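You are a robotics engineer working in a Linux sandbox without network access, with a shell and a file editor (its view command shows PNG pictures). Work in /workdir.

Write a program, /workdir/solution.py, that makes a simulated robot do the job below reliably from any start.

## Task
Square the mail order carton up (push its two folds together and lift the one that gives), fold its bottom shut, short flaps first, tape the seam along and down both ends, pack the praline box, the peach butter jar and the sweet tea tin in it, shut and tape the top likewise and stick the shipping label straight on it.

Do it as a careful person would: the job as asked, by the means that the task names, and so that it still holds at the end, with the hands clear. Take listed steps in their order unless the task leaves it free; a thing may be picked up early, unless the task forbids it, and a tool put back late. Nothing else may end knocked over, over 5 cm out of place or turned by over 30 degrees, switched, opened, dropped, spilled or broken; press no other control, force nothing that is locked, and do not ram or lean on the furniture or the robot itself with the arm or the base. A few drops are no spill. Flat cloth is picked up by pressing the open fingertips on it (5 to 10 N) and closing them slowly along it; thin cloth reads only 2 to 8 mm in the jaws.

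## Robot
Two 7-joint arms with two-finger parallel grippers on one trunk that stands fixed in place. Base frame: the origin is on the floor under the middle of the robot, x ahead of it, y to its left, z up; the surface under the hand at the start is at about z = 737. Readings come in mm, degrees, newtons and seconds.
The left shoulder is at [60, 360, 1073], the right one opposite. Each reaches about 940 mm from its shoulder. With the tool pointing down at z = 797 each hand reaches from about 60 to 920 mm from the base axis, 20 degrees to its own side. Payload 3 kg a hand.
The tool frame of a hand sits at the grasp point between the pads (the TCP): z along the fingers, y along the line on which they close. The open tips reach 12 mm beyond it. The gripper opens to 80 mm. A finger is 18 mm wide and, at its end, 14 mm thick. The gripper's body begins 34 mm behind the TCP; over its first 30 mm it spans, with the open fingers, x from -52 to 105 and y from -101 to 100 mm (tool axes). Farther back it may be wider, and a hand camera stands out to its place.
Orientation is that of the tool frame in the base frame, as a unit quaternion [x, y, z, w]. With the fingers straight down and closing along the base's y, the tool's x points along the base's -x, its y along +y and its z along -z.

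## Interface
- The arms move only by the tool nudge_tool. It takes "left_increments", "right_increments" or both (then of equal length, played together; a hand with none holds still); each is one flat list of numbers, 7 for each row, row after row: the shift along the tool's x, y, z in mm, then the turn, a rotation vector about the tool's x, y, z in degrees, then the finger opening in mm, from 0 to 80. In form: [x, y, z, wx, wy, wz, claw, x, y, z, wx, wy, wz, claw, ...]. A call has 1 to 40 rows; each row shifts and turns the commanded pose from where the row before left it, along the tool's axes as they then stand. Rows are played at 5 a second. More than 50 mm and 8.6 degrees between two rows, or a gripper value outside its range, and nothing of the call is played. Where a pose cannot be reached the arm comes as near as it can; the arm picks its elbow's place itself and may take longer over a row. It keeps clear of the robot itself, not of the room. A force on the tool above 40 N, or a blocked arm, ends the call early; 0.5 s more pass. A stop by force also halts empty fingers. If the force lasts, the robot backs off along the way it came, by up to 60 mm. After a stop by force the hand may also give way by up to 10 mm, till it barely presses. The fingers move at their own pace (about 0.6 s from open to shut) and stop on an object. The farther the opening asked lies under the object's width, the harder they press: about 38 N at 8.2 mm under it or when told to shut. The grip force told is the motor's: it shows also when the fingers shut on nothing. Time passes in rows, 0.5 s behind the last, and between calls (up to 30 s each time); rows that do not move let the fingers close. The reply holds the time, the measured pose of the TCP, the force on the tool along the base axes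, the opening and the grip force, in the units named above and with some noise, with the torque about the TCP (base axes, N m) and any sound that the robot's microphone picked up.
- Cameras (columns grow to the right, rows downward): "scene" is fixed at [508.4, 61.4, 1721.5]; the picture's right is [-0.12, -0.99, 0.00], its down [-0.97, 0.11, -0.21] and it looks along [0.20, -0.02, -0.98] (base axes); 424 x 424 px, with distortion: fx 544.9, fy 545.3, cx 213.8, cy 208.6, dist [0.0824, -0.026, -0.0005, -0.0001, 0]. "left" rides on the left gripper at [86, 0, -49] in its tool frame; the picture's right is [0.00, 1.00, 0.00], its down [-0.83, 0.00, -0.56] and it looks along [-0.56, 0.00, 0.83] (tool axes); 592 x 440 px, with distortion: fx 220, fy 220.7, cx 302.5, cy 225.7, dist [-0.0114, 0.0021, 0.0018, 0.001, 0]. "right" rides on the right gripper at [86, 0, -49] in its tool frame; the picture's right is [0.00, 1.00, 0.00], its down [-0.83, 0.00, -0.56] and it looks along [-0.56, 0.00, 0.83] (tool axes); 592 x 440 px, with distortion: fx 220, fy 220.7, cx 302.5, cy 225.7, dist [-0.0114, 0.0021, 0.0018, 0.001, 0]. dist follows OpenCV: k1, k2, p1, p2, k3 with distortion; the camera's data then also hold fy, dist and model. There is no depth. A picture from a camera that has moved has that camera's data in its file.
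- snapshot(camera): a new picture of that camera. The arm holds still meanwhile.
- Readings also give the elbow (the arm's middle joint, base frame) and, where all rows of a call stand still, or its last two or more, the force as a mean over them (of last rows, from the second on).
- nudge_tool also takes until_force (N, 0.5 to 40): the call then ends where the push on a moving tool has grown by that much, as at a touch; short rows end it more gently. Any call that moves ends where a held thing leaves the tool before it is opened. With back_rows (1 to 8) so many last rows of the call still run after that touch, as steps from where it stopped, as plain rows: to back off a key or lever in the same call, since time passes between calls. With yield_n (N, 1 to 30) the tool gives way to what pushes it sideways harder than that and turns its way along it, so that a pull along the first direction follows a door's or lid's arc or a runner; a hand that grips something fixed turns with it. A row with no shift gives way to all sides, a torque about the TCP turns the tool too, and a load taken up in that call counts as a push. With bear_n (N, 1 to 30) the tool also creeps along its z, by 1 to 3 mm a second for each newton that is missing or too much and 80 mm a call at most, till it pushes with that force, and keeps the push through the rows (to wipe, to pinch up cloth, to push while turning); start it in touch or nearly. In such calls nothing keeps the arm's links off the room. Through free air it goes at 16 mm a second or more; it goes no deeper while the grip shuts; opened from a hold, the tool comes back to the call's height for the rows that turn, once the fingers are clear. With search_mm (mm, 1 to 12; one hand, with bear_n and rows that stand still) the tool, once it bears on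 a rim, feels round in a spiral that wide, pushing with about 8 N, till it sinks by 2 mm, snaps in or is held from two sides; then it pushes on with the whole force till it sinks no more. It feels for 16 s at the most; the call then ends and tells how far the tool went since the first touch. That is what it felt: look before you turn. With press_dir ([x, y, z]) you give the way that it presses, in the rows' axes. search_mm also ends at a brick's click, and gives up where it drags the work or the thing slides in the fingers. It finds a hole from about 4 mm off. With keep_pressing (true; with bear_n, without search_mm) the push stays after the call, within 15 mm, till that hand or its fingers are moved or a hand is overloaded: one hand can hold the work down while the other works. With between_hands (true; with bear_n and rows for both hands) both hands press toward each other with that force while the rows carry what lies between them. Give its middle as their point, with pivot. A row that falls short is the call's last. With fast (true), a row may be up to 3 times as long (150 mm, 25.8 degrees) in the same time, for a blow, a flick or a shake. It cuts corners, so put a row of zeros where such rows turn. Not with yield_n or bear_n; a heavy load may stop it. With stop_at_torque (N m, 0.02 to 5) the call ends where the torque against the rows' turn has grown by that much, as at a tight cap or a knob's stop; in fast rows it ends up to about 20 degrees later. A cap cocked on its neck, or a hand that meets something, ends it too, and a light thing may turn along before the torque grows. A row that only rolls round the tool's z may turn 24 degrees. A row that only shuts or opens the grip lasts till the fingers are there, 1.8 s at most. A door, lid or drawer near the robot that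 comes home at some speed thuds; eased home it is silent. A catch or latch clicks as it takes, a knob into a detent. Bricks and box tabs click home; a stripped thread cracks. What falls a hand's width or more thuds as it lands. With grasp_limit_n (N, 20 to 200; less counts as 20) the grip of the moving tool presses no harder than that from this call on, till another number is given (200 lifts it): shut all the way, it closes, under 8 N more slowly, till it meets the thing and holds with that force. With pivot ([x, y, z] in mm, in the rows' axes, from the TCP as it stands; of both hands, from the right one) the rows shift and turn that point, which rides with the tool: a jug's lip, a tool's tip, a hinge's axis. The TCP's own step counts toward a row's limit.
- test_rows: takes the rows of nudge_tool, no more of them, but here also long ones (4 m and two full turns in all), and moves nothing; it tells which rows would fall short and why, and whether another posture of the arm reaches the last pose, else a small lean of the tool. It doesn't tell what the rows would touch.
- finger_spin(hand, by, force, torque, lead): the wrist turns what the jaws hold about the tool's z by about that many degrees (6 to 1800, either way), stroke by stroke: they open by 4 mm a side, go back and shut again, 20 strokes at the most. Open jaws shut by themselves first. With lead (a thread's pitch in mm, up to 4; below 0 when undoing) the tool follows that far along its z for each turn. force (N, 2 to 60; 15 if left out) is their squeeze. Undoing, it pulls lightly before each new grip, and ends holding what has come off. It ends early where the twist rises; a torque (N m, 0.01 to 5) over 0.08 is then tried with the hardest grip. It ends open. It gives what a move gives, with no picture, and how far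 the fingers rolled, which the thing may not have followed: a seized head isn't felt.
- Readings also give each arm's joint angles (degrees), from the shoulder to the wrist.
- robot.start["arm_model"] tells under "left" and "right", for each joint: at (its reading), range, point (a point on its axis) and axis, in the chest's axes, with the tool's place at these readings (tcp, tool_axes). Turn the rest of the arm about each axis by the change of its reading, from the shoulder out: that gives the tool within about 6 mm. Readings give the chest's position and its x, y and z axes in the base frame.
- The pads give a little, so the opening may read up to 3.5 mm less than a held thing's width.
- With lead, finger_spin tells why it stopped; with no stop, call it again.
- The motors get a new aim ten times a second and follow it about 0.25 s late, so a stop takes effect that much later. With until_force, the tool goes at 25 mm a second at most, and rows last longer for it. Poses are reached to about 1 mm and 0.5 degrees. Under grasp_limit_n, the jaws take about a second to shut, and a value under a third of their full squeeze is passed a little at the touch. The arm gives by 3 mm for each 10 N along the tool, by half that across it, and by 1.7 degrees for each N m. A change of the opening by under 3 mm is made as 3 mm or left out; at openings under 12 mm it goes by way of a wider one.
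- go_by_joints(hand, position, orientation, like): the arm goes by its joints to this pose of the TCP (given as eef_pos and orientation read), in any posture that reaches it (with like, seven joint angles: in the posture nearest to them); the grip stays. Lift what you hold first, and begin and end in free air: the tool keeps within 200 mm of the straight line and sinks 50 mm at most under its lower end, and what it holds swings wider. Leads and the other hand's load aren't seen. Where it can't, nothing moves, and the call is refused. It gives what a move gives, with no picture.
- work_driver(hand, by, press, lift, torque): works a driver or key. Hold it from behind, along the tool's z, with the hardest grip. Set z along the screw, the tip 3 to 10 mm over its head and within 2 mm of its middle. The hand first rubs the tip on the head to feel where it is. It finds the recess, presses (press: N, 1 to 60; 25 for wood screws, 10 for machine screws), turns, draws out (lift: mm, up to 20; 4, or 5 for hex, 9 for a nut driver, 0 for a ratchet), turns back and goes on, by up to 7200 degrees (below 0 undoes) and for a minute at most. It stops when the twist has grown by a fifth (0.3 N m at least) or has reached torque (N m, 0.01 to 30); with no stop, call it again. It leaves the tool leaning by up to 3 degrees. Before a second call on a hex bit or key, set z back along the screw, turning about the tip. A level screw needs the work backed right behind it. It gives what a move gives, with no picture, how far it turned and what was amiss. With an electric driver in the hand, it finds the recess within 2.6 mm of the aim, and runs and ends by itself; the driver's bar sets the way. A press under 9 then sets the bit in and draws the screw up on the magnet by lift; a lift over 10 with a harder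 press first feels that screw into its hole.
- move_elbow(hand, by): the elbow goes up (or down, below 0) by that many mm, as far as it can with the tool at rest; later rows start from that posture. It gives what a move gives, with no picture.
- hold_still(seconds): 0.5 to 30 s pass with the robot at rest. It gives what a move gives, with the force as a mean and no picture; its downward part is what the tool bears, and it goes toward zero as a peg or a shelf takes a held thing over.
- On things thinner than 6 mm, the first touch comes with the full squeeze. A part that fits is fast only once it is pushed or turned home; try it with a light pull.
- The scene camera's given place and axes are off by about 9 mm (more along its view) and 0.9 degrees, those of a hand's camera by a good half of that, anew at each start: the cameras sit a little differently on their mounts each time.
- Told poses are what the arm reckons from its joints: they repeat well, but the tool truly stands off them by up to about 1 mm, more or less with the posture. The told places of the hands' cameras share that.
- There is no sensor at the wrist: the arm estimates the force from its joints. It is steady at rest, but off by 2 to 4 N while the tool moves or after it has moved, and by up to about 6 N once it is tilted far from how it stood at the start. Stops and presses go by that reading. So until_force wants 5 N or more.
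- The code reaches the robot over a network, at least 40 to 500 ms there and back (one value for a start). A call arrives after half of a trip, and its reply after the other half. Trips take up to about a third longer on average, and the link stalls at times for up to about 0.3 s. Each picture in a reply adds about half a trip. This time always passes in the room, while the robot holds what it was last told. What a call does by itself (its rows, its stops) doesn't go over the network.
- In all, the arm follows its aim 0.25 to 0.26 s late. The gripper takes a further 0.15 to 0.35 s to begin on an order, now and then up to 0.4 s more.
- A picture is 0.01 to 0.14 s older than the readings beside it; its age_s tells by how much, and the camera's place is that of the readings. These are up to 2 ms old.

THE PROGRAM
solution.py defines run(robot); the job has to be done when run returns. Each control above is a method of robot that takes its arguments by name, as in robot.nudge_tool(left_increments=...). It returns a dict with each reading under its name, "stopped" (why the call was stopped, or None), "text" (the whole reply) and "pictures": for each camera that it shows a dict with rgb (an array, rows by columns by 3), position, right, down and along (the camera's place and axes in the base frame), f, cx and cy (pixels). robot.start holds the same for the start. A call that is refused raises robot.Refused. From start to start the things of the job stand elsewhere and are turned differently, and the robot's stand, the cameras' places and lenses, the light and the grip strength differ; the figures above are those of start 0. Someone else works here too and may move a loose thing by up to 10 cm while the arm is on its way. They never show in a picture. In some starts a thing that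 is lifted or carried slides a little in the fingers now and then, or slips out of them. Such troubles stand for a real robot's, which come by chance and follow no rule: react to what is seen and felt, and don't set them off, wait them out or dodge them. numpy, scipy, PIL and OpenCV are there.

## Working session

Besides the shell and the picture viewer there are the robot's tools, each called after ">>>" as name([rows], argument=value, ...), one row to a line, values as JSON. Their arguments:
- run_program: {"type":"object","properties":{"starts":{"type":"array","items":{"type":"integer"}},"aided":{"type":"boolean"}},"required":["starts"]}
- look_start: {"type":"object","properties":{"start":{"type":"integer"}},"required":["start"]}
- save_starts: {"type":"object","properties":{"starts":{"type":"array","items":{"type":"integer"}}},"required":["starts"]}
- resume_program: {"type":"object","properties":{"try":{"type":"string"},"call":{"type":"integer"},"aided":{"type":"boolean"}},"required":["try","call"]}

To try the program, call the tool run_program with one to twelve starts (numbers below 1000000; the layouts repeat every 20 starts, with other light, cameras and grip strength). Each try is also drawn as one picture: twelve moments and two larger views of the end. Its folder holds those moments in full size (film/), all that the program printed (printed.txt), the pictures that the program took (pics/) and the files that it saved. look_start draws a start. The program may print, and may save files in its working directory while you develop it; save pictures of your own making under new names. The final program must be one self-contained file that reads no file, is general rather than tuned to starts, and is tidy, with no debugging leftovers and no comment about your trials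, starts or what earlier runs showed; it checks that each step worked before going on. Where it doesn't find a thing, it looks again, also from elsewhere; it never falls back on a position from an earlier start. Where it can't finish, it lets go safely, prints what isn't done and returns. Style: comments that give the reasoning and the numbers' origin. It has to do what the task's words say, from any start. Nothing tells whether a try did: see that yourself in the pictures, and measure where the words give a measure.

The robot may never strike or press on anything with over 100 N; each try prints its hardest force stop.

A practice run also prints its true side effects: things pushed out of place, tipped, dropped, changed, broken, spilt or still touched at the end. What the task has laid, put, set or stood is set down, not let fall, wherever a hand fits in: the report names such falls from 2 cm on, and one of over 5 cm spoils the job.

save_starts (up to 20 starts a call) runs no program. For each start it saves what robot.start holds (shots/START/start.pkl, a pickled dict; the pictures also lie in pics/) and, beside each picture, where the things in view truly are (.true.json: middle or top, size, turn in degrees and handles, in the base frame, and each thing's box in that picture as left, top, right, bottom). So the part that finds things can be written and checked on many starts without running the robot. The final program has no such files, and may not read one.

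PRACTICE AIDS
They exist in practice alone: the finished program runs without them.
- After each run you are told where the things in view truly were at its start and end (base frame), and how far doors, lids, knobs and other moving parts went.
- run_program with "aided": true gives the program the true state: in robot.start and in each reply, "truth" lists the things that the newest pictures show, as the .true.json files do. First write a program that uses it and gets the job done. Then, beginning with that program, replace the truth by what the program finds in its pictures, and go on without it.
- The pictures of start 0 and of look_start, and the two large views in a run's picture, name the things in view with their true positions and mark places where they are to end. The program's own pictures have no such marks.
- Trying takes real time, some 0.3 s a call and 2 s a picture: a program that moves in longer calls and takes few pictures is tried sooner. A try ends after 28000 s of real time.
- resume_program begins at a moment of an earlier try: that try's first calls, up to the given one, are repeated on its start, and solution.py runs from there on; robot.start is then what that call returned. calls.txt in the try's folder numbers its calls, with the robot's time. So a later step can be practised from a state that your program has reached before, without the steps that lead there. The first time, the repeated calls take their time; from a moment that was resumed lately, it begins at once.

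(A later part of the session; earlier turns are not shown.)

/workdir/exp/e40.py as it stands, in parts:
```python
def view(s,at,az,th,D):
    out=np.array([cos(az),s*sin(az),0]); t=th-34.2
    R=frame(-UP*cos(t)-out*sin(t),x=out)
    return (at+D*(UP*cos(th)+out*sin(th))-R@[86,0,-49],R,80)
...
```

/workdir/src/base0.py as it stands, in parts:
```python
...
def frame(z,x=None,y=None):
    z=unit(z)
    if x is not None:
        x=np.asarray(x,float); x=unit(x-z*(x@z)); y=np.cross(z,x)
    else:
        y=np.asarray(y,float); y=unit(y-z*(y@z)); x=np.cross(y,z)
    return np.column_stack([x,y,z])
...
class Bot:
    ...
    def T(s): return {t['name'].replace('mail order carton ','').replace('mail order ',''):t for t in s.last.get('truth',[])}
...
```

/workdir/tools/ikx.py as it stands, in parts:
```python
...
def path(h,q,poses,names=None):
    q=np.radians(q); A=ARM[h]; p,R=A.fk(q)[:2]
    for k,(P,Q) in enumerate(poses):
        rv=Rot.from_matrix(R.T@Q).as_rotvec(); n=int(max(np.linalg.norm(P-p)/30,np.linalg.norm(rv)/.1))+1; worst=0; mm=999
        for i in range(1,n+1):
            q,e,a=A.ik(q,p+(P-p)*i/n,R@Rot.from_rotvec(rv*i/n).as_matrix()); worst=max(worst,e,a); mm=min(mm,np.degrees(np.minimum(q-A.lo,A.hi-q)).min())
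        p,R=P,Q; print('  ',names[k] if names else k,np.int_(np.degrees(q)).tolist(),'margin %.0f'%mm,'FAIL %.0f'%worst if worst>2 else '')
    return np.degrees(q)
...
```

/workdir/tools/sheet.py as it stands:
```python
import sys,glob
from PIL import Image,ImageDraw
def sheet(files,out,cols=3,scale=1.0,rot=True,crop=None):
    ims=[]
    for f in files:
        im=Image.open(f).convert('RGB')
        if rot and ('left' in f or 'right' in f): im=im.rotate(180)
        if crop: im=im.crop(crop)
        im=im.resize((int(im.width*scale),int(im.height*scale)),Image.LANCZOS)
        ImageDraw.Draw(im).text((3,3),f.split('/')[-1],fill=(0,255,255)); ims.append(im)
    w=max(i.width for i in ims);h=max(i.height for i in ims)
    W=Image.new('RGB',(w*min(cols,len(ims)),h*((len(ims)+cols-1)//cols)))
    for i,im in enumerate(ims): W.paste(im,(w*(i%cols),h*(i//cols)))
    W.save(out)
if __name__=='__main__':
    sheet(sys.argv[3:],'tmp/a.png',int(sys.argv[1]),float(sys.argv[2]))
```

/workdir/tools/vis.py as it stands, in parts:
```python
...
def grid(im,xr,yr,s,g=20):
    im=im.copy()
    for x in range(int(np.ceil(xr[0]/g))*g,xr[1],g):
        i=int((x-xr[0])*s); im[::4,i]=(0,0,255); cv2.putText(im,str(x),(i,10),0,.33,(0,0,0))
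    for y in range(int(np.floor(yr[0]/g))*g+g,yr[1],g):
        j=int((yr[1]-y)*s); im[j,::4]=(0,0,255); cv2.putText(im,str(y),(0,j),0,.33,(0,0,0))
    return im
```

```bash
cd /workdir; ls runs/049_start20 runs/049_start20/pics | head -50 | tr '\n' ' '; python tools/sheet.py 3 0.9 $(ls runs/049_start20/pics/*.png | grep -v 000_ | head -10 | tail -9)
```

```text
runs/049_start20: calls.txt film film.png hist.pkl log.txt pics printed.txt shots.pkl solution.py  runs/049_start20/pics: 000_left.json 000_left.png 000_right.json 000_right.png 000_scene.json 000_scene.png 002_left.json 002_left.png 003_right.json 003_right.png 005_left.json 005_left.png 006_right.json 006_right.png 009_left.json 009_left.png 010_right.json 010_right.png 012_left.json 012_left.png 013_right.json 013_right.png 016_left.json 016_left.png 017_right.json 017_right.png 
```

View /workdir/tmp/a.png

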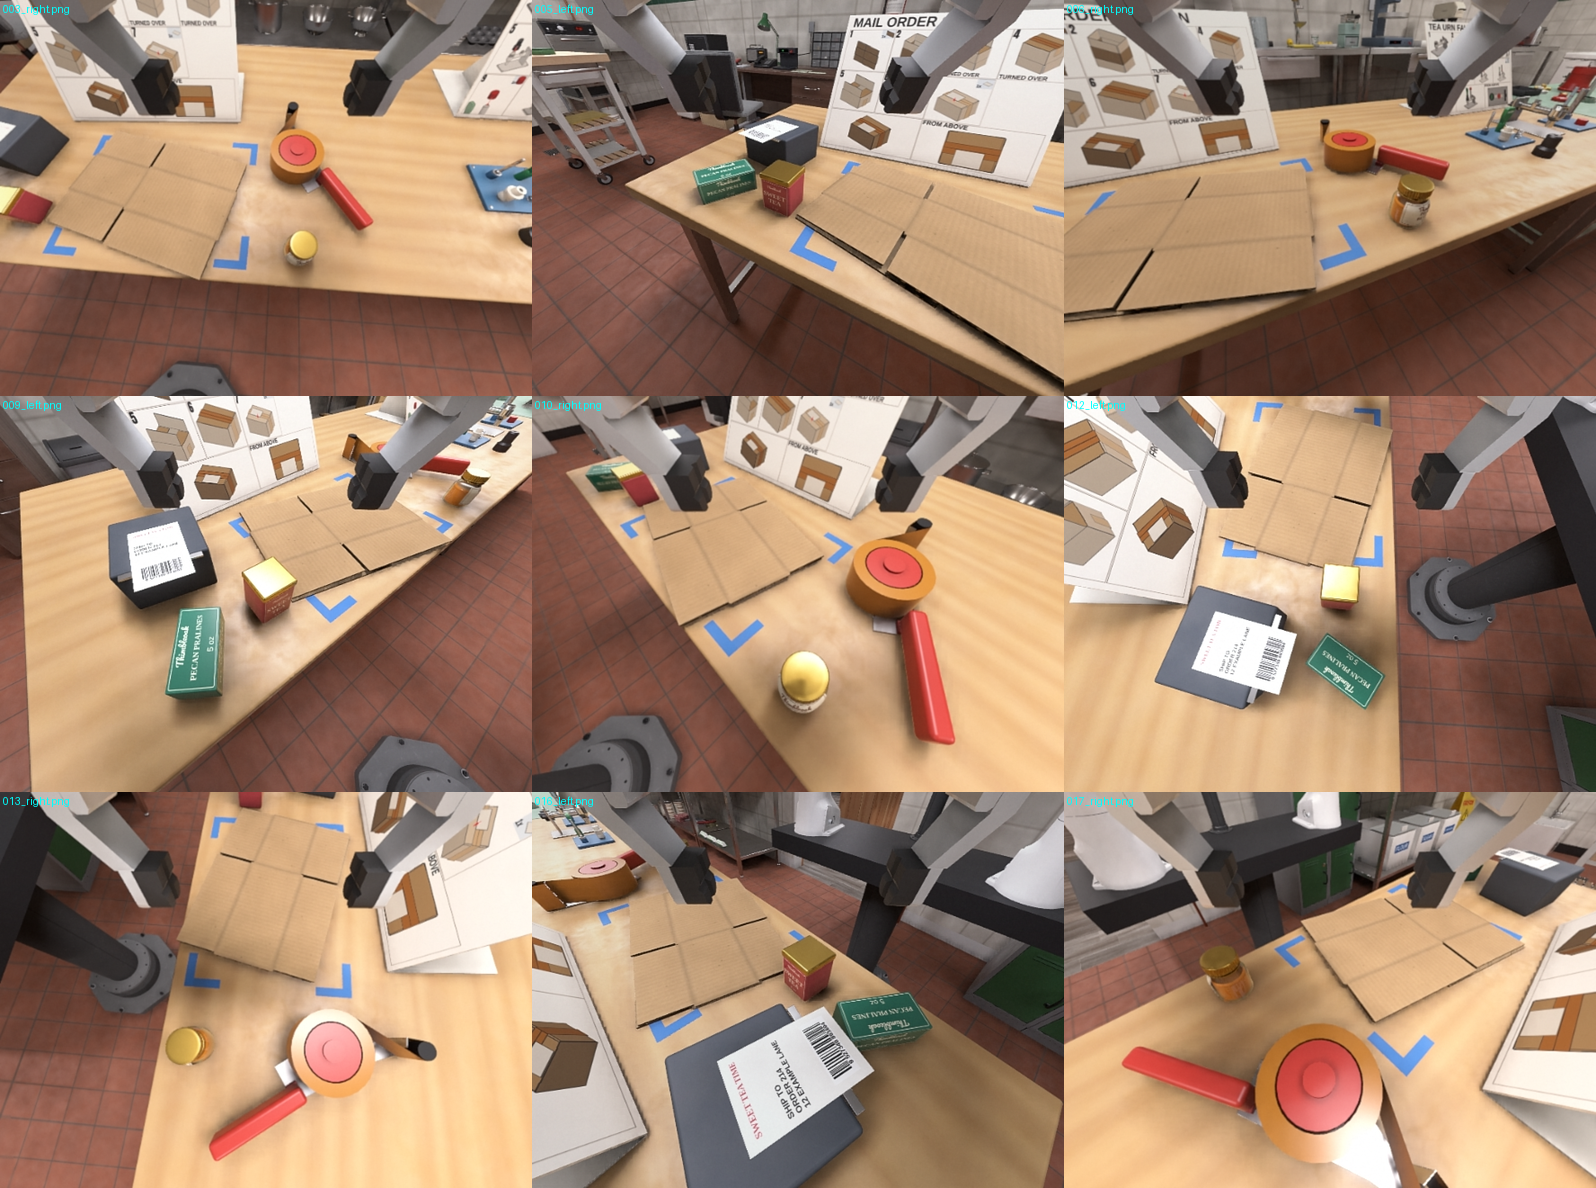

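```bash
cd /workdir; mkdir -p prog; cat > prog/10_geometry.py <<'EOF'
import copy
import itertools
from collections import namedtuple

import cv2
import numpy as np
from scipy.optimize import least_squares
from scipy.spatial.transform import Rotation

# ======================================================================================
# Geometry (mm, degrees, newtons; base frame unless said otherwise)
# ======================================================================================

LEFT, RIGHT = 1, -1                     # a hand is named by the sign of its side
BOTH = (LEFT, RIGHT)
NAME = {LEFT: "left", RIGHT: "right"}
UP = np.array([0.0, 0.0, 1.0])


class Trouble(Exception):
    """A step did not work out; the text says what is amiss."""


def cos(degrees):
    return np.cos(np.radians(degrees))


def sin(degrees):
    return np.sin(np.radians(degrees))


def unit(v):
    return np.asarray(v, float) / np.linalg.norm(v, axis=-1, keepdims=True)


def wrap(angle, period=360):
    """The equivalent angle nearest to zero."""
    return (angle + period / 2) % period - period / 2


def heading(yaw):
    return np.array([cos(yaw), sin(yaw), 0.0])


def turn(axis, degrees):
    return Rotation.from_rotvec(unit(axis) * degrees, degrees=True).as_matrix()


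def axes(z, x):
    """The tool orientation with the fingers along z and the camera on the side of x."""
    z = unit(z)
    x = unit(x - z * (x @ z))
    return np.column_stack([x, np.cross(z, x), z])


def steps(start, end, most):
    """Even steps from start to end, both included, none longer than most."""
    return np.linspace(start, end, int(np.ceil(abs(end - start) / most)) + 1)


class Place:
    """A level frame on the table. Calling it turns local coordinates into a base point."""

    def __init__(self, origin, yaw):
        self.origin, self.yaw = np.array(origin, float), float(yaw)
        self.ex, self.ey = heading(yaw), heading(yaw + 90)
        self.R = np.column_stack([self.ex, self.ey, UP])

    def __call__(self, x, y, z):
        return self.origin + self.R @ [x, y, z]

    def local(self, points):
        return (points - self.origin) @ self.R

    def shifted(self, x, y, yaw=0):
        return Place(self(x, y, 0), self.yaw + yaw)
EOF
cat > tmp/v1.py <<'EOF'
exec(open('/workdir/prog/10_geometry.py').read())
import pickle,glob,time,sys
from PIL import Image
class View:
    def __init__(self, picture, mount, opening, hand):
        self.rgb=picture['rgb']; self.mount=mount; self.hand=hand
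        self.told_position=np.array(picture['position'],float)
        self.told_axes=np.column_stack([picture[k] for k in('right','down','along')])
        self.K=np.array([[picture['f'],0,picture['cx']],[0,picture.get('fy',picture['f']),picture['cy']],[0,0,1]])
        self.dist=np.array(picture.get('dist',np.zeros(5)),float)
    def camera(self):
        return self.told_position+self.told_axes@self.mount[:3], self.told_axes@Rotation.from_rotvec(self.mount[3:],degrees=True).as_matrix()
    def pixels(self,P):
        o,C=self.camera(); d=(P-o)@C; z=np.maximum(d[...,2],1e-3)
        x,y=np.clip(d[...,0]/z,-2.5,2.5),np.clip(d[...,1]/z,-2.5,2.5)
        k1,k2,p1,p2,k3=self.dist; r=x*x+y*y; k=1+r*(k1+r*(k2+r*k3))
        return np.stack([x*k+2*p1*x*y+p2*(r+2*x*x),y*k+p1*(r+2*y*y)+2*p2*x*y],-1)*np.diag(self.K)[:2]+self.K[:2,2]
    def onto(self,P):
        uv=self.pixels(P).astype(np.float32); return cv2.remap(self.rgb,uv,None,cv2.INTER_CUBIC)
def load(run):
    S=pickle.load(open(run+'/shots.pkl','rb')); mounts={h:np.zeros(6) for h in('left','right')}; V=[]; T={}
    for h,n,r,p in S:
        p=dict(p,rgb=np.array(Image.open(f'{run}/pics/{n:03d}_{h}.png').convert('RGB')))
        V.append(View(p,mounts[h],r[h+'_grip_width'],h)); T.update({t['name']:t for t in r['truth']})
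    return V,mounts,T
if __name__=='__main__':
  for run in sorted(glob.glob('/workdir/runs/049_*')):
    S=pickle.load(open(run+'/shots.pkl','rb')); print(run,[s[1] for s in S],[f[-13:-9] for f in sorted(glob.glob(run+'/pics/*left.png'))])
    for h,n,r,p in S[:2]:
        R=Rotation.from_quat(r[h+'_orientation']).as_matrix()
        print(np.round(R.T@(np.array(p['position'])-r[h+'_eef_pos']),1),np.round(R.T@p['along'],3),p['f'],p['fy'],p['cx'],p['cy'],p['dist'],p['model'],p['age_s'],Image.open(run+'/pics/000_left.png').size)
EOF
python tmp/v1.py; cat runs/049_start20/calls.txt
```

```text
/workdir/runs/049_start20 [2, 3, 5, 6, 8, 9, 11, 12, 14, 15] ['/000', '/002', '/005', '/009', '/012', '/016']
1 1.2 s nudge_tool
2 1.4 s snapshot
3 1.7 s snapshot
4 3.7 s nudge_tool
5 3.9 s snapshot
6 4.2 s snapshot
7 6.6 s nudge_tool
8 6.8 s snapshot
9 7.1 s snapshot
10 9.3 s nudge_tool
11 9.5 s snapshot
12 9.8 s snapshot
13 11.9 s nudge_tool
14 12.1 s snapshot
15 12.4 s snapshotTraceback (most recent call last):
  File "/workdir/tmp/v1.py", line 30, in <module>
    R=Rotation.from_quat(r[h+'_orientation']).as_matrix()
                         ~^^^^^^^^^^^^^^^^^^
KeyError: 'left_orientation'
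```

```bash
cd /workdir; python - <<'EOF'
import pickle,glob,numpy as np
from scipy.spatial.transform import Rotation
for run in sorted(glob.glob('/workdir/runs/049_*')):
    S=pickle.load(open(run+'/shots.pkl','rb')); H=pickle.load(open(run+'/hist.pkl','rb'))
    if run.endswith('20'): print({k:str(v)[:200] for k,v in S[0][2].items() if k!='truth'})
    for h,n,r,p in S[:2]:
        r=H[0][1]; R=Rotation.from_quat(r[h+'_orientation']).as_matrix()
        print(np.round(R.T@(np.array(p['position'])-r[h+'_eef_pos']),1),np.round(R.T@p['along'],3),p['f'],p['fy'],p['cx'],p['cy'],p['dist'],p['model'],p['age_s'])
EOF
```

```text
{'stopped': 'None', 'text': 'taken', 'taken': ''}
[ 85.7   0.9 -49.4] [-0.56  -0.     0.828] 220.0 220.7 302.5 225.7 [-0.0114  0.0021  0.0018  0.001   0.    ] radial 0.03
[ 86.5  -0.7 -49.7] [-0.562 -0.003  0.827] 220.0 220.7 302.5 225.7 [-0.0114  0.0021  0.0018  0.001   0.    ] radial 0.048
[ 85.6   0.4 -49.1] [-0.559 -0.001  0.829] 220.0 220.7 302.5 225.7 [-0.0114  0.0021  0.0018  0.001   0.    ] radial 0.044
[ 87.3  -1.5 -49.7] [-0.561  0.001  0.828] 220.0 220.7 302.5 225.7 [-0.0114  0.0021  0.0018  0.001   0.    ] radial 0.047
[ 85.7   0.8 -49.9] [-0.563  0.     0.827] 220.0 220.7 302.5 225.7 [-0.0114  0.0021  0.0018  0.001   0.    ] radial 0.106
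[ 86.9  -1.5 -49.7] [-0.563 -0.     0.826] 220.0 220.7 302.5 225.7 [-0.0114  0.0021  0.0018  0.001   0.    ] radial 0.099
[ 86.6   1.8 -49.8] [-0.562  0.     0.827] 220.0 220.7 302.5 225.7 [-0.0114  0.0021  0.0018  0.001   0.    ] radial 0.025
[ 87.   -1.4 -49.9] [-0.562  0.     0.827] 220.0 220.7 302.5 225.7 [-0.0114  0.0021  0.0018  0.001   0.    ] radial 0.022
[ 85.9   1.1 -48.9] [-0.565 -0.001  0.825] 220.0 220.7 302.5 225.7 [-0.0114  0.0021  0.0018  0.001   0.    ] radial 0.031
[ 87.   -0.1 -49.2] [-0.562 -0.003  0.827] 220.0 220.7 302.5 225.7 [-0.0114  0.0021  0.0018  0.001   0.    ] radial 0.039
[ 85.7   0.6 -49.8] [-0.562 -0.     0.827] 220.0 220.7 302.5 225.7 [-0.0114  0.0021  0.0018  0.001   0.    ] radial 0.05
[ 86.8  -1.  -49.5] [-0.563  0.     0.827] 220.0 220.7 302.5 225.7 [-0.0114  0.0021  0.0018  0.001   0.    ] radial 0.048
[ 86.3   0.7 -50. ] [-0.563 -0.002  0.827] 220.0 220.7 302.5 225.7 [-0.0114  0.0021  0.0018  0.001   0.    ] radial 0.033
[ 87.2  -1.2 -50.1] [-0.563 -0.001  0.826] 220.0 220.7 302.5 225.7 [-0.0114  0.0021  0.0018  0.001   0.    ] radial 0.027
[ 85.7   0.4 -49.6] [-0.562  0.     0.827] 220.0 220.7 302.5 225.7 [-0.0114  0.0021  0.0018  0.001   0.    ] radial 0.019
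[ 86.4  -1.7 -49.9] [-0.56  -0.     0.829] 220.0 220.7 302.5 225.7 [-0.0114  0.0021  0.0018  0.001   0.    ] radial 0.04
[ 85.2   0.7 -49.5] [-0.563 -0.002  0.826] 220.0 220.7 302.5 225.7 [-0.0114  0.0021  0.0018  0.001   0.    ] radial 0.03
[ 86.5  -1.4 -49.7] [-0.563 -0.003  0.827] 220.0 220.7 302.5 225.7 [-0.0114  0.0021  0.0018  0.001   0.    ] radial 0.045
[ 85.8   1.1 -49.5] [-0.561 -0.     0.828] 220.0 220.7 302.5 225.7 [-0.0114  0.0021  0.0018  0.001   0.    ] radial 0.026
[ 86.6  -1.2 -49.9] [-0.561 -0.001  0.828] 220.0 220.7 302.5 225.7 [-0.0114  0.0021  0.0018  0.001   0.    ] radial 0.046
```

```bash
cd /workdir; python - <<'EOF'
s=open('tmp/v1.py').read()
s=s.replace("for h,n,r,p in S:\n        p=dict(p,rgb=np.array(Image.open(f'{run}/pics/{n:03d}_{h}.png')","for (h,n,r,p),f in zip(S,sorted(glob.glob(run+'/pics/*.png'))[3:]):\n        p=dict(p,rgb=np.array(Image.open(f)")
s=s[:s.index("if __name__")]
s+='''
def features(view,z):
    o,C=view.camera(); g=np.arange(-450,450,1.25)
    X,Y=np.meshgrid(700+g,o[1]*.6+g); P=np.stack([X,Y,np.full_like(X,z)],-1)
    uv=view.pixels(P); inside=((uv>[6,6])&(uv<[586,310])).all(-1)
    grey=cv2.cvtColor(view.onto(P),cv2.COLOR_RGB2GRAY)
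    k,d=cv2.SIFT_create(contrastThreshold=0.02,enable_precise_upscale=True).detectAndCompute(grey,inside.astype(np.uint8))
    pts=np.array([[X[0,0]+1.25*a.pt[0],Y[0,0]+1.25*a.pt[1],z] for a in k])
    return unit((pts-o)@C),d,np.array([a.angle for a in k]),np.array([a.size for a in k])
def miss(a,b,ra,rb):
    (oa,Ca),(ob,Cb)=a.camera(),b.camera(); da,db=ra@Ca.T,rb@Cb.T
    n=np.cross(da,db); nn=(n*n).sum(1); t=ob-oa
    la,lb=(np.cross(t,db)*n).sum(1)/nn,(np.cross(t,da)*n).sum(1)/nn
    return 220*(n@t)/np.sqrt(nn)/np.hypot(la,lb),oa+la[:,None]*da,np.minimum(la,lb)
def calibrate(V,mounts,z=738):
    F=[features(v,z) for v in V]; pairs=[]
    for (a,fa),(b,fb) in itertools.combinations(zip(V,F),2):
        m=np.array([(x.queryIdx,x.trainIdx) for x,y in cv2.BFMatcher().knnMatch(fa[1],fb[1],k=2) if x.distance<.8*y.distance]).reshape(-1,2).astype(int)
        i,j=m.T; e,P,l=miss(a,b,fa[0][i],fb[0][j]); ok=(abs(e)<10)&(l>120)&(abs(wrap(fa[2][i]-fb[2][j]))<25)
        if ok.any(): pairs.append((a,b,fa[0][i[ok]],fb[0][j[ok]],1/np.hypot(1,fa[3][i[ok]]/6)))
    def res(x):
        mounts['left'][:]=x[:6]; mounts['right'][:]=x[6:]
        return np.concatenate([miss(*p[:4])[0]*p[4] for p in pairs]+[.2*x/np.tile([5,5,5,.5,.5,.5],2)])
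    x=np.zeros(12)
    for sc in(3,1,.3): x=least_squares(res,x,loss='cauchy',f_scale=sc,x_scale=np.tile([5,5,5,.5,.5,.5],2)).x
    r=least_squares(res,x,loss='cauchy',f_scale=.3); e=res(r.x)
    sd=np.sqrt(np.diag(np.linalg.inv(r.jac.T@r.jac)))*.3
    return r.x,len(e),(abs(e)<.6).sum(),np.median(abs(e)),sd,pairs
if __name__=='__main__':
  np.set_printoptions(precision=2,suppress=True,linewidth=200)
  for run in sorted(glob.glob('/workdir/runs/049_*')):
    V,M,T=load(run); t=time.time(); x,n,ni,med,sd,pairs=calibrate(V,M)
    print(run[-2:],x,n,ni,round(med,2),round(time.time()-t,1))
    L=T['shipping label']; P=np.vstack([miss(*p[:4])[1][abs(miss(*p[:4])[0])<.6] for p in pairs])
    on=np.linalg.norm(P-L['centre'],axis=1)<45; print('   label z err',on.sum(),np.median(P[on,2])-L['centre'][2])
  print(sd)
'''
open('tmp/v1.py','w').write(s)
EOF
python tmp/v1.py; python -c "import cv2;print(cv2.__version__)"
```

```text
4.12.0Traceback (most recent call last):
  File "/workdir/tmp/v1.py", line 57, in <module>
    V,M,T=load(run); t=time.time(); x,n,ni,med,sd,pairs=calibrate(V,M)
          ~~~~^^^^^
  File "/workdir/tmp/v1.py", line 24, in load
    V.append(View(p,mounts[h],r[h+'_grip_width'],h)); T.update({t['name']:t for t in r['truth']})
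                              ~^^^^^^^^^^^^^^^^^
KeyError: 'left_grip_width'
```

```bash
cd /workdir; sed -i "s/r\[h+'_grip_width'\]/80/" tmp/v1.py; python tmp/v1.py
```

```text
20 [ 3.37 -5.02  5.15 -0.58 -0.37 -0.07  1.91 -2.67  5.49 -0.23  0.12 -0.2 ] 760 613 0.15 1.9
   label z err 42 1.3250635477074866
21 [ 1.55  0.67  8.64  0.03 -0.04 -0.28  0.62  0.62 -2.02  0.06  0.2  -0.8 ] 665 524 0.22 1.9
   label z err 23 -0.3429398953044256
22 [ 2.85 -0.24 -3.66 -0.42  0.57  0.16 -1.51 -0.65 -9.07  0.23 -0.12 -0.13] 610 524 0.14 1.7
   label z err 18 0.3646000197495596
23 [-5.46 -2.43  0.76  0.36  0.52 -0.29  4.59 -0.58  6.36 -0.14  0.23 -0.5 ] 786 642 0.14 1.8
   label z err 4 1.820026219659212
24 [-0.75 -1.03 -1.36  0.43 -0.02 -0.07  0.5   3.8  11.2   0.34 -0.09  0.73] 729 589 0.18 1.7
   label z err 87 1.2992805311334905
25 [ 1.73  0.68  0.21  0.03 -0.42  0.07  2.21  0.43 -6.29  0.11 -0.59  0.41] 647 506 0.16 1.8
   label z err 26 0.03667864363285389
26 [ 0.75 -1.8   9.6  -0.36  0.08 -0.3   1.02  2.27  0.04 -0.17  0.39  0.09] 718 609 0.15 1.7
   label z err 40 1.8156498452367487
27 [ 6.62 -3.19 -2.57 -0.08  0.01 -0.33 -2.59 -1.79  7.41 -0.23  0.05 -0.1 ] 582 469 0.19 1.8
   label z err 42 1.1999895708212307
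28 [ 2.36 -2.31 -7.9  -0.46 -0.05 -0.05  0.79 -0.87  4.69  0.05  0.05 -0.21] 613 495 0.18 1.8
   label z err 5 1.7842282604301545
29 [ 4.93  1.92 -0.29  0.17  0.09 -0.03  1.23  0.02  7.41 -0.1  -0.32 -0.14] 788 627 0.16 1.7
   label z err 44 -0.43081497071329977
[0.24 0.39 0.39 0.06 0.04 0.04 0.38 0.59 0.38 0.07 0.05 0.05]
```

```bash
cd /workdir; cat > tmp/v2.py <<'EOF'
import sys; sys.path[:0]=['/workdir/tmp','/workdir/tools']
from v1 import *
from vis import grid
D=[]
for run in sorted(glob.glob('/workdir/runs/049_*')):
    V,M,T=load(run); calibrate(V,M); D.append((V,T))
def avg(name,z,xr,yr,s,hand=None,mod=360):
    ims=[]
    for V,T in D:
        t=T[name]; B=Place([*t['centre'][:2],T['praline box']['foot_top_z'][0]],t['yaw'])
        X,Y=np.meshgrid(np.arange(xr[0],xr[1],1/s),np.arange(yr[1],yr[0],-1/s)); P=B.origin+np.stack([X,Y,X*0+z],-1)@B.R.T
        ims+=[v.onto(P) for v in V if hand in(None,v.hand)]
    return grid(np.median(ims,0).astype(np.uint8),xr,yr,s)
W=Image.new('RGB',(1600,1000))
W.paste(Image.fromarray(avg('red tape gun',53,(-165,175),(-80,75),2.5,'right')),(0,0))
W.paste(Image.fromarray(avg('red tape gun',45,(-165,20),(-50,20),4,'right')),(850,0))
W.paste(Image.fromarray(avg('mail order carton',11,(-120,260),(-135,135),2.2)),(0,400))
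W.paste(Image.fromarray(avg('shipping label',75,(-70,70),(-65,100),2.5,'left')),(850,290))
W.paste(Image.fromarray(avg('praline box',40,(-55,55),(-32,32),3.5,'left')),(1210,290))
W.paste(Image.fromarray(avg('sweet tea tin',67,(-35,35),(-35,35),4,'left')),(850,715))
W.paste(Image.fromarray(avg('peach butter jar',66,(-35,35),(-35,35),4,'right')),(1210,715))
W.save('/workdir/tmp/a.png')
EOF
python tmp/v2.py
```

```text
(no output)
```

View /workdir/tmp/a.png

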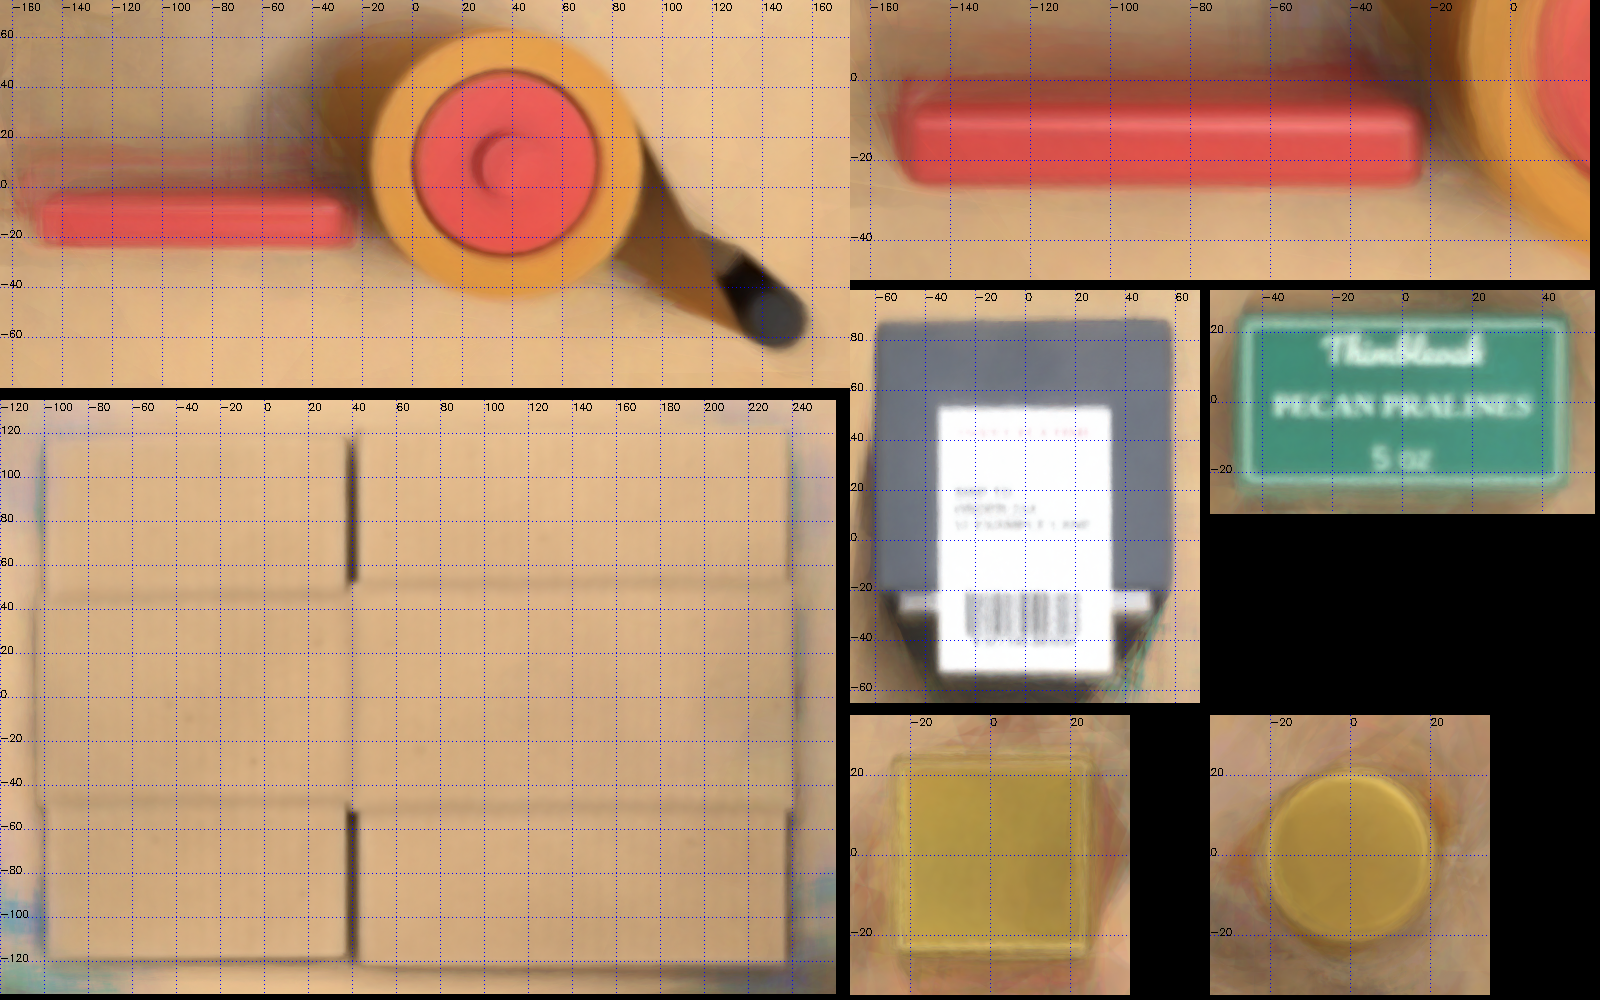

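```bash
cd /workdir; cat > prog/30_vision.py <<'EOF'


# ======================================================================================
# Pictures: camera model, self-calibration, and how well a picture supports an outline
# ======================================================================================

def hull_corners(xs, ys, zs):
    return np.array(list(itertools.product(xs, ys, zs)), float)


class View:
    """One picture of a hand camera, with the hand's own fingers masked out."""

    def __init__(self, picture, hand, tool, mount):
        self.rgb, self.hand, self.tool = np.ascontiguousarray(picture["rgb"], np.uint8), hand, tool
        self.told_position = np.array(picture["position"], float)
        self.told_axes = np.column_stack([picture[k] for k in ("right", "down", "along")])
        self.focal = np.array([picture["f"], picture.get("fy", picture["f"])])
        self.middle = np.array([picture["cx"], picture["cy"]])
        self.dist = picture.get("dist", np.zeros(5))
        self.set_mount(mount)
        self.prepare()

    def set_mount(self, mount):
        """mount: the camera's true offset from its told pose, a shift and a turn in its axes."""
        self.position = self.told_position + self.told_axes @ mount[:3]
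        self.axes = self.told_axes @ Rotation.from_rotvec(mount[3:], degrees=True).as_matrix()

    def pixels(self, points):
        d = (points - self.position) @ self.axes
        depth = np.maximum(d[..., 2], 1e-3)
        x, y = np.clip(d[..., 0] / depth, -2.5, 2.5), np.clip(d[..., 1] / depth, -2.5, 2.5)
        k1, k2, p1, p2, k3 = self.dist
        r = x * x + y * y
        k = 1 + r * (k1 + r * (k2 + r * k3))
        bent = [x * k + 2 * p1 * x * y + p2 * (r + 2 * x * x),
                y * k + p1 * (r + 2 * y * y) + 2 * p2 * x * y]
        return np.stack(bent, -1) * self.focal + self.middle

    def prepare(self):
        """Make the mask of free pixels and the edge fields.

        An edge field holds the gradient's direction as a doubled angle, with a length that
        saturates at 1. An outline then scores about 1 on a true edge of either polarity,
        however faint, and about 0 on clutter. The wide field serves to search, the narrow
        one to refine."""
        self.free = np.ones(self.rgb.shape[:2], np.float32)
        half = self.tool.opening / 2
        parts = [hull_corners((-22, 22), (-70, 70), (-34, -32))]
        for s in BOTH:
            parts.append(np.vstack([hull_corners((-11, 11), (s * (half - 2), s * (half + 17)), [14]),
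                                    hull_corners((-13, 13), (s * (half - 2), s * (half + 29)), [-30])]))
        for part in parts:
            outline = np.int32(self.pixels(self.tool.p + part @ self.tool.R.T))
            cv2.fillConvexPoly(self.free, cv2.convexHull(outline), 0)
        # Card and table differ more in hue than in brightness, so colour counts double.
        lab = cv2.cvtColor(self.rgb.astype(np.float32) / 255, cv2.COLOR_RGB2Lab) * np.float32([1, 2, 2])
        lab = cv2.GaussianBlur(lab, (0, 0), 0.8)
        gx, gy = (cv2.Scharr(lab, -1, i, 1 - i, scale=1 / 32) for i in (1, 0))
        doubled = np.dstack([(gy * gy - gx * gx).sum(2), -(2 * gx * gy).sum(2)]) * self.free[..., None]
        energy = (gx * gx + gy * gy).sum(2)
        grain = 1.0 + 3 * np.percentile(energy, 25)
        self.wide = cv2.GaussianBlur(doubled / (energy + grain)[..., None], (0, 0), 1.0)
        self.narrow = doubled / (cv2.dilate(energy, np.ones((3, 3))) + grain)[..., None]

    def sample(self, image, points):
        """The image's values where these points show; zero outside the picture."""
        return self.sample_pixels(image, self.pixels(points))

    @staticmethod
    def sample_pixels(image, uv):
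        rows = np.float32(uv).reshape(-1, uv.shape[-2], 2)
        return cv2.remap(image, rows, None, cv2.INTER_LINEAR).reshape(uv.shape[:-1] + image.shape[2:])

    def support(self, points, tangents, narrow=False):
        """How much the picture shows an edge along each tangent at each point (-1 to 1)."""
        uv = self.pixels(points)
        du, dv = np.moveaxis(self.pixels(points + tangents) - uv, -1, 0)
        field = self.sample_pixels(self.narrow if narrow else self.wide, uv)
        return (field[..., 0] * (du * du - dv * dv) + field[..., 1] * 2 * du * dv) / (du * du + dv * dv + 1e-9)

    def sees(self, points, panels=()):
        """Which points lie in the picture, hidden neither by the fingers nor by the panels."""
        seen = self.sample(self.free, points) > 0.99
        ray = unit(self.position - points)
        for corner, a, b in panels:
            inverse = np.linalg.inv(np.array([a, b, np.cross(a, b)]))
            start, along = (points - corner) @ inverse, ray @ inverse
            distance = -start[..., 2] / (along[..., 2] + 1e-15)
            hit = start[..., :2] + distance[..., None] * along[..., :2]
            seen &= ~((distance > 5) & (hit > 0).all(-1) & (hit < 1).all(-1))
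        return seen

    def tint(self, colour):
        """The mask of the pixels that have this colour."""
        hue, saturation, value = cv2.split(cv2.cvtColor(self.rgb.astype(np.float32) / 255, cv2.COLOR_RGB2HSV))
        return np.float32(colour(hue, saturation, value)) * self.free


# Colours by hue (degrees), saturation and value. Table and card lie near hue 33.
def green(h, s, v):
    return (h > 110) & (h < 190) & (s > 0.15)


def red(h, s, v):
    return (abs(wrap(h)) < 14) & (s > 0.3)


def gold(h, s, v):
    return (h > 41) & (h < 70) & (s > 0.4)


def grey(h, s, v):
    return s < 0.2


def table_grid(xs, ys, z):
    x, y = np.meshgrid(xs, ys)
    return np.stack([x, y, np.full_like(x, z)], -1)


def landmarks(view, table_z):
    """SIFT points of the picture laid flat on the table, where level things look the same
    from every side. Gives their rays (camera axes), descriptors, angles and sizes."""
    span = np.arange(-450, 450, 1.25)
    grid = table_grid(700 + span, 0.6 * view.position[1] + span, table_z)
    flat = cv2.cvtColor(view.sample(view.rgb, grid), cv2.COLOR_RGB2GRAY)
    mask = np.uint8(view.sample(cv2.erode(view.free, np.ones((15, 15)), borderValue=0), grid))
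    keys, descriptors = cv2.SIFT_create(contrastThreshold=0.02, enable_precise_upscale=True).detectAndCompute(flat, mask)
    if len(keys) < 2:
        return None
    points = grid[0, 0] + 1.25 * np.array([[*k.pt, 0] for k in keys])
    return (unit((points - view.position) @ view.axes), descriptors,
            np.array([k.angle for k in keys]), np.array([k.size for k in keys]))


def ray_miss(a, b, rays_a, rays_b):
    """By how many pixels paired rays of two views miss each other, and how far out they pass."""
    da, db, base = rays_a @ a.axes.T, rays_b @ b.axes.T, b.position - a.position
    normal = np.cross(da, db)
    square = (normal * normal).sum(1) + 1e-12
    far_a, far_b = ((np.cross(base, d) * normal).sum(1) / square for d in (db, da))
    return a.focal[0] * (normal @ base) / np.sqrt(square) / np.hypot(far_a, far_b), np.minimum(far_a, far_b)


def calibrate(views, table_z):
    """Find how the hand cameras really sit on their mounts (they are off by about 5 mm and
    0.5 degrees): so that the rays to the same landmark meet. Gives the mounts, or None."""
    spread = np.tile([5, 5, 5, 0.5, 0.5, 0.5], 2)
    marked = [(view, marks) for view in views if (marks := landmarks(view, table_z))]
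    pairs = []
    for (a, (rays_a, keys_a, angles_a, sizes)), (b, (rays_b, keys_b, angles_b, _)) in itertools.combinations(marked, 2):
        matches = [(m.queryIdx, m.trainIdx) for m, second in cv2.BFMatcher().knnMatch(keys_a, keys_b, k=2)
                   if m.distance < 0.8 * second.distance]
        i, j = np.array(matches, int).reshape(-1, 2).T
        miss, distance = ray_miss(a, b, rays_a[i], rays_b[j])
        good = (abs(miss) < 12) & (distance > 120) & (abs(wrap(angles_a[i] - angles_b[j])) < 25)
        pairs.append((a, b, rays_a[i[good]], rays_b[j[good]], 1 / np.hypot(1, sizes[i[good]] / 6)))

    def misses(x):
        for view in views:
            view.set_mount(x[:6] if view.hand == LEFT else x[6:])
        return np.concatenate([0.2 * x / spread] + [ray_miss(*pair)[0] * weight for *pair, weight in pairs])

    x = np.zeros(12)
    for pixels in (3, 1, 0.3):
        x = least_squares(misses, x, loss="cauchy", f_scale=pixels, x_scale=spread).x
    agreeing = np.sum(abs(misses(x)) < 0.6)
    for view in views:
        view.prepare()
    return {LEFT: x[:6], RIGHT: x[6:]} if agreeing > 120 else None


def strokes(lines, spacing=5):
    """Points and unit tangents along polylines."""
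    points, tangents = [], []
    for line in lines:
        for a, b in itertools.pairwise(np.array(line, float)):
            n = max(1, round(np.linalg.norm(b - a) / spacing))
            points += [a + (i + 0.5) / n * (b - a) for i in range(n)]
            tangents += [unit(b - a)] * n
    return np.array(points), np.array(tangents)


def rectangle(x0, x1, y0, y1, z):
    return [(x0, y0, z), (x1, y0, z), (x1, y1, z), (x0, y1, z), (x0, y0, z)]


def circle(x, y, z, radius):
    return [(x + radius * cos(a), y + radius * sin(a), z) for a in steps(0, 360, 250 / radius)]


def refine(views, model, start, stride):
    """Adjust the parameters of model(parameters) -> (points, tangents, panels) until its edges
    lie on those of the pictures. Gives the parameters and the edges' mean support."""
    x = np.array(start, float)
    for narrow, scale in ((False, 1.0), (True, 0.4)):
        points, _, panels = model(x)
        seen = [view.sees(points, panels) for view in views]
        count = sum(map(np.sum, seen)) + 5

        def cost(parameters):
            p, t, _ = model(parameters)
            return -sum(view.support(p, t, narrow) @ s for view, s in zip(views, seen)) / count

        simplex = np.vstack([x, x + scale * np.diag(stride)])
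        fit = minimize(cost, x, method="Nelder-Mead", options=dict(initial_simplex=simplex, xatol=0.05, fatol=1))
        x = fit.x
    return x, -fit.fun


class Shape:
    """The look of a rigid thing that rests on the table, in its own frame.

    outline: polylines of its top, about at one height; edges: further ones; panels: what hides
    edges; tints: (colour, points) for points that show in that colour from most sides."""

    def __init__(self, outline, yaws, edges=(), panels=(), tints=()):
        self.top = strokes(outline, 2.5)
        self.points, self.tangents = strokes([*outline, *edges], 4)
        self.yaws, self.panels, self.tints = yaws, np.reshape(panels, (-1, 3, 3)), tints

    def posed(self, origin, R):
        panels = self.panels @ R.T
        panels[:, 0] += origin
        return origin + self.points @ R.T, self.tangents @ R.T, panels

    def search(self, views, xs, ys, table_z):
        """Correlate the outline, at every turn, with the pictures' edges laid onto the plane of
        the top (only edges at that height agree between views), and likewise the colours."""
        cell = xs[1] - xs[0]

        def mean_over_views(z, read):
            grid = table_grid(xs, ys, table_z + z)
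            weights = [view.sample(view.free, grid) * np.minimum(1, (400 / np.linalg.norm(grid - view.position, axis=2)) ** 4)
                       for view in views]
            return np.float32(sum(read(view, grid) * w for view, w in zip(views, weights)) / (sum(weights) + 0.1 * len(views)))

        def correlate(image, points, weights):
            reach = int(abs(points[:, :2]).max() / cell) + 1
            kernel = np.zeros((2 * reach + 1, 2 * reach + 1), np.float32)
            column, row = np.int32(np.round(points[:, :2] / cell) + reach).T
            np.add.at(kernel, (row, column), weights / len(points))
            return cv2.filter2D(image, -1, kernel, borderType=cv2.BORDER_CONSTANT)

        ways = np.array([heading(a) for a in (0, 45, 90, 135)])[:, None, None]
        along = mean_over_views(np.median(self.top[0][:, 2]), lambda view, grid: view.support(grid, ways))
        tints = [(mean_over_views(points[0][2], lambda view, grid: view.sample(view.tint(colour), grid)), np.array(points))
                 for colour, points in self.tints]
        found = []
        for yaw in self.yaws:
            R = turn(UP, yaw)
            points, (tx, ty, _) = self.top[0] @ R.T, R @ self.top[1].T
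            score = (correlate(along[0] - along[2], points, tx * tx - ty * ty)
                     + correlate(along[1] - along[3], points, 2 * tx * ty)) / 2
            for image, spots in tints:
                score += 0.5 * correlate(image, spots @ R.T, 1 / len(tints))
            row, column = np.unravel_index(score.argmax(), score.shape)
            found.append((score[row, column], xs[column], ys[row], yaw))
        return max(found)[1:]

    def find(self, views, table_z, near=None, reach=150, free_height=False):
        """Where the thing is, on the whole table or near a point, and how well it matches."""
        xs, ys = np.arange(440, 1080, 2.5), np.arange(-780, 700, 2.5)
        if near is not None:
            reach += np.linalg.norm(self.top[0][:, :2], axis=1).max()
            xs, ys = (middle + np.arange(-reach, reach, 2.5) for middle in near[:2])
        start, stride = [*self.search(views, xs, ys, table_z)], [2, 2, 1.5]
        if free_height:
            start, stride = start + [table_z], stride + [3]

        def place(x):
            return Place([x[0], x[1], x[3] if free_height else table_z], x[2])

        x, support = refine(views, lambda x: self.posed(place(x).origin, place(x).R), start, stride)
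        return place(x), support
EOF
sed -i 's/import least_squares/import least_squares, minimize/' prog/10_geometry.py
cat > prog/35_things.py <<'EOF'


# ======================================================================================
# The things of the job (sizes measured in calibrated pictures)
# ======================================================================================

def block_shape(length, width, height, tints):
    x, y = length / 2, width / 2
    top, foot = (np.array(rectangle(-x, x, -y, y, z), float) for z in (height, 0))
    panels = [(top[0], top[1] - top[0], top[3] - top[0])]
    panels += [(foot[i], foot[i + 1] - foot[i], top[i] - foot[i]) for i in range(4)]
    return Shape([top], np.arange(0, 90 if length == width else 180, 4.5), [foot, *zip(top[:4], foot[:4])], panels, tints)


def patch(x0, x1, y0, y1, z):
    return table_grid(steps(x0, x1, 5), steps(y0, y1, 5), z).reshape(-1, 3)


PRALINE = block_shape(95, 50, 40, [(green, patch(-40, 40, -18, 18, 35))])
TIN = block_shape(51, 51, 67, [(red, patch(-20, 20, -20, 20, 15)), (gold, patch(-20, 20, -20, 20, 67))])
JAR = Shape([circle(0, 0, 65, 21.5)], [0], tints=[(gold, patch(-14, 14, -14, 14, 65))])
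LABEL = Shape([rectangle(-52, 52, -34, 34, 75), [(-20, -59, 74), (87, -59, 74), (87, 59, 74), (-20, 59, 74)]],
              np.arange(-60, 61, 3), tints=[(grey, patch(-45, 45, -28, 28, 75))])
GUN = Shape([circle(37.7, 9, 53, 54), circle(37.7, 9, 53, 37), circle(146, -52, 53, 11.5), rectangle(-150, -24, -27, -7, 45)],
            np.arange(-80, 81, 2), tints=[(red, patch(-145, -30, -24, -10, 40)), (red, patch(15, 60, -14, 32, 53))])
FLAT = Shape([[(-120, 170, 8), (120, 170, 8), (120, 31, 13), (120, -170, 11), (-120, -170, 11), (-120, 31, 13), (-120, 170, 8)]]
             + [[(s * 52, y, 12), (s * 120, y, 12)] for s in BOTH for y in (28, 32)] * 2, np.arange(-40, 40.1, 1))
EOF
cat > tools/dv.py <<'EOF'
"""offline access to the program's vision"""
import glob,pickle,time,sys,os,json
from PIL import Image
for f in ('10_geometry','30_vision','35_things'):
    if f=='30_vision': Pose=namedtuple('Pose','p R opening')
    exec(compile(open(f'/workdir/prog/{f}.py').read(),f'/workdir/prog/{f}.py','exec'))
np.set_printoptions(precision=1,suppress=True,linewidth=200); cv2.setNumThreads(1)
def load49(run):
    S=pickle.load(open(run+'/shots.pkl','rb')); V=[]; T={}
    Ct=np.array([[0,1,0],[-.8267,0,-.5627],[-.5627,0,.8267]]).T
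    for (h,n,r,p),f in zip(S,sorted(glob.glob(run+'/pics/*.png'))[3:]):
        p=dict(p,rgb=np.array(Image.open(f).convert('RGB'))); R=np.column_stack([p[k] for k in('right','down','along')])@Ct.T
        V.append(View(p,1 if h=='left' else -1,Pose(p['position']-R@[86,0,-49],R,80),np.zeros(6))); T.update({t['name']:t for t in r['truth']})
    calibrate(V,738)
    return V,T
def draw(view,*models,s=2):
    im=cv2.resize(view.rgb,None,fx=s,fy=s,interpolation=cv2.INTER_CUBIC)
    for m in models:
        seen=view.sees(m[0],m[2])
        for uv,q in zip(view.pixels(m[0])[seen],view.support(m[0],m[1],True)[seen]): cv2.circle(im,tuple(np.int32(np.round((uv+.5)*s-.5))),1,(0,255,0) if q>.3 else (255,0,255),-1)
    return im[::-1,::-1]
def save(ims,cols,f='/workdir/tmp/a.png'):
    h=max(i.shape[0] for i in ims); w=max(i.shape[1] for i in ims); W=np.zeros((h*((len(ims)+cols-1)//cols),w*cols,3),np.uint8)
    for k,i in enumerate(ims): W[h*(k//cols):h*(k//cols)+i.shape[0],w*(k%cols):w*(k%cols)+i.shape[1]]=i
    Image.fromarray(W).save(f)
EOF
cat > tmp/v3.py <<'EOF'
import sys; sys.path[:0]=['/workdir/tools']
from dv import *
def one(run):
    V,T=load49(run); z=T['praline box']['foot_top_z'][0]; o=run[-2:]; t0=time.time()
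    for nm,S,per,dy in(('shipping label',LABEL,360,90),('red tape gun',GUN,360,0),('praline box',PRALINE,180,0),('sweet tea tin',TIN,90,0),('peach butter jar',JAR,1e-3,0),('mail order carton',FLAT,360,90)):
        t=T[nm]; B=Place([*t['centre'][:2],z],t['yaw']+dy)
        if S is FLAT: B=B.shifted(0,-70)
        P,s=S.find(V,738 if S is LABEL else zz,free_height=True)
        if S is LABEL: zz=P.origin[2]
        o+=f" |{nm[-3:]} {B.local(P.origin)} {wrap(P.yaw-B.yaw,per):.1f} s{s:.2f}"
    return o+f' {time.time()-t0:.0f}s'
if __name__=='__main__':
    from multiprocessing import Pool
    for o in Pool(2).imap(one,sorted(glob.glob('/workdir/runs/049_*'))): print(o)
EOF
export OMP_NUM_THREADS=1; python tmp/v3.py
```

```text
20 |bel [0.8 0.2 1.6] -0.2 s0.69 |gun [-1.4  0.7  0.8] -0.7 s0.72 |box [-0.2 -0.2  1. ] 0.5 s0.68 |tin [ 1.8 -2.5 -1.1] -0.5 s0.40 |jar [-0.4 -1.4  0.9] -0.0 s0.71 |ton [-2.1  0.2  0.9] 0.4 s0.44 9s
21 |bel [-0.8 -0.9 -0.2] 0.7 s0.69 |gun [-0.5  1.2 -0.2] 0.5 s0.73 |box [ 0.5 -0.9 -0.5] -0.3 s0.66 |tin [ 1.6 -0.  -1.7] 0.6 s0.42 |jar [-0.   0.   0.4] 0.0 s0.70 |ton [-0.6 -0.3 -0.6] 0.7 s0.48 9s
22 |bel [ 0.5 -0.3 -0.8] 0.1 s0.68 |gun [-0.5  0.5 -0.8] -0.1 s0.70 |box [-0.3  0.7 -1.2] -0.1 s0.71 |tin [ 0.6 -0.7 -2.3] 0.3 s0.41 |jar [ 0.1  0.4 -1. ] -0.0 s0.70 |ton [-0.4 -0.4 -0.6] -1.0 s0.44 9s
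23 |bel [-0.1  0.6  1. ] 0.3 s0.69 |gun [-0.3  1.8  0.3] -0.0 s0.70 |box [-0.   0.4  0.7] -0.6 s0.68 |tin [ 0.1  0.7 -0.3] 0.7 s0.41 |jar [-0.3  0.3  0.1] 0.0 s0.65 |ton [-1.   0.6 -0. ] 0.4 s0.47 9s
24 |bel [0.7 1.4 1.3] 0.2 s0.68 |gun [-0.4 -0.4  0.4] 0.0 s0.75 |box [1.2 0.2 0.3] 0.8 s0.66 |tin [-1.  -1.2 -0.3] -0.1 s0.44 |jar [ 0.8 -0.   0.6] -0.0 s0.70 |ton [-1.7  0.4 -0. ] -0.0 s0.42 9s
25 |bel [-0.5  1.  -0.3] 0.3 s0.70 |gun [-1.1  1.7 -0.6] 0.2 s0.75 |box [-0.9 -0.2 -0.4] 0.3 s0.63 |tin [-0.3  0.4 -1.5] 1.5 s0.37 |jar [-0.6 -0.4 -0.5] 0.0 s0.73 |ton [-1.3  0.9 -0.6] 0.7 s0.47 9s
26 |bel [ 0.2 -0.2  0.4] -0.1 s0.67 |gun [-1.1  1.   0.7] -0.3 s0.73 |box [ 0.2  0.3 -0. ] 0.4 s0.65 |tin [ 2.3  0.5 -0.5] -0.1 s0.42 |jar [-0.6  0.4  1.1] -0.0 s0.69 |ton [-1.2  0.4  0.4] -0.2 s0.45 9s
27 |bel [0.3 0.2 0.7] 0.1 s0.67 |gun [0.2 0.4 0.1] -0.2 s0.72 |box [-0.2  0.4 -0.3] -0.5 s0.68 |tin [-0.2  0.2 -0.9] 1.9 s0.42 |jar [-0.3 -0.1  0.4] -0.0 s0.71 |ton [-1.2  0.8  0.1] 0.1 s0.45 9s
28 |bel [ 1.6  1.4 -0.6] 0.1 s0.68 |gun [-0.7 -0.4  0.7] -0.7 s0.71 |box [ 0.7  2.3 -1.7] 0.1 s0.72 |tin [ 0.9 -2.2  0.8] -0.8 s0.39 |jar [ 0.5 -0.5  0.6] -0.0 s0.70 |ton [-2.2 -0.2 -0.9] 0.1 s0.44 9s
29 |bel [-0.4 -0.   0.6] 0.4 s0.70 |gun [-1.9  1.5  0.6] 0.1 s0.74 |box [ 0.1  0.2 -0.1] 0.2 s0.63 |tin [ 0.1 -1.7 -0.9] 1.5 s0.39 |jar [-1.1 -0.1  1. ] -0.0 s0.68 |ton [-1.8 -0.   0.3] 0.4 s0.43 9s
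```

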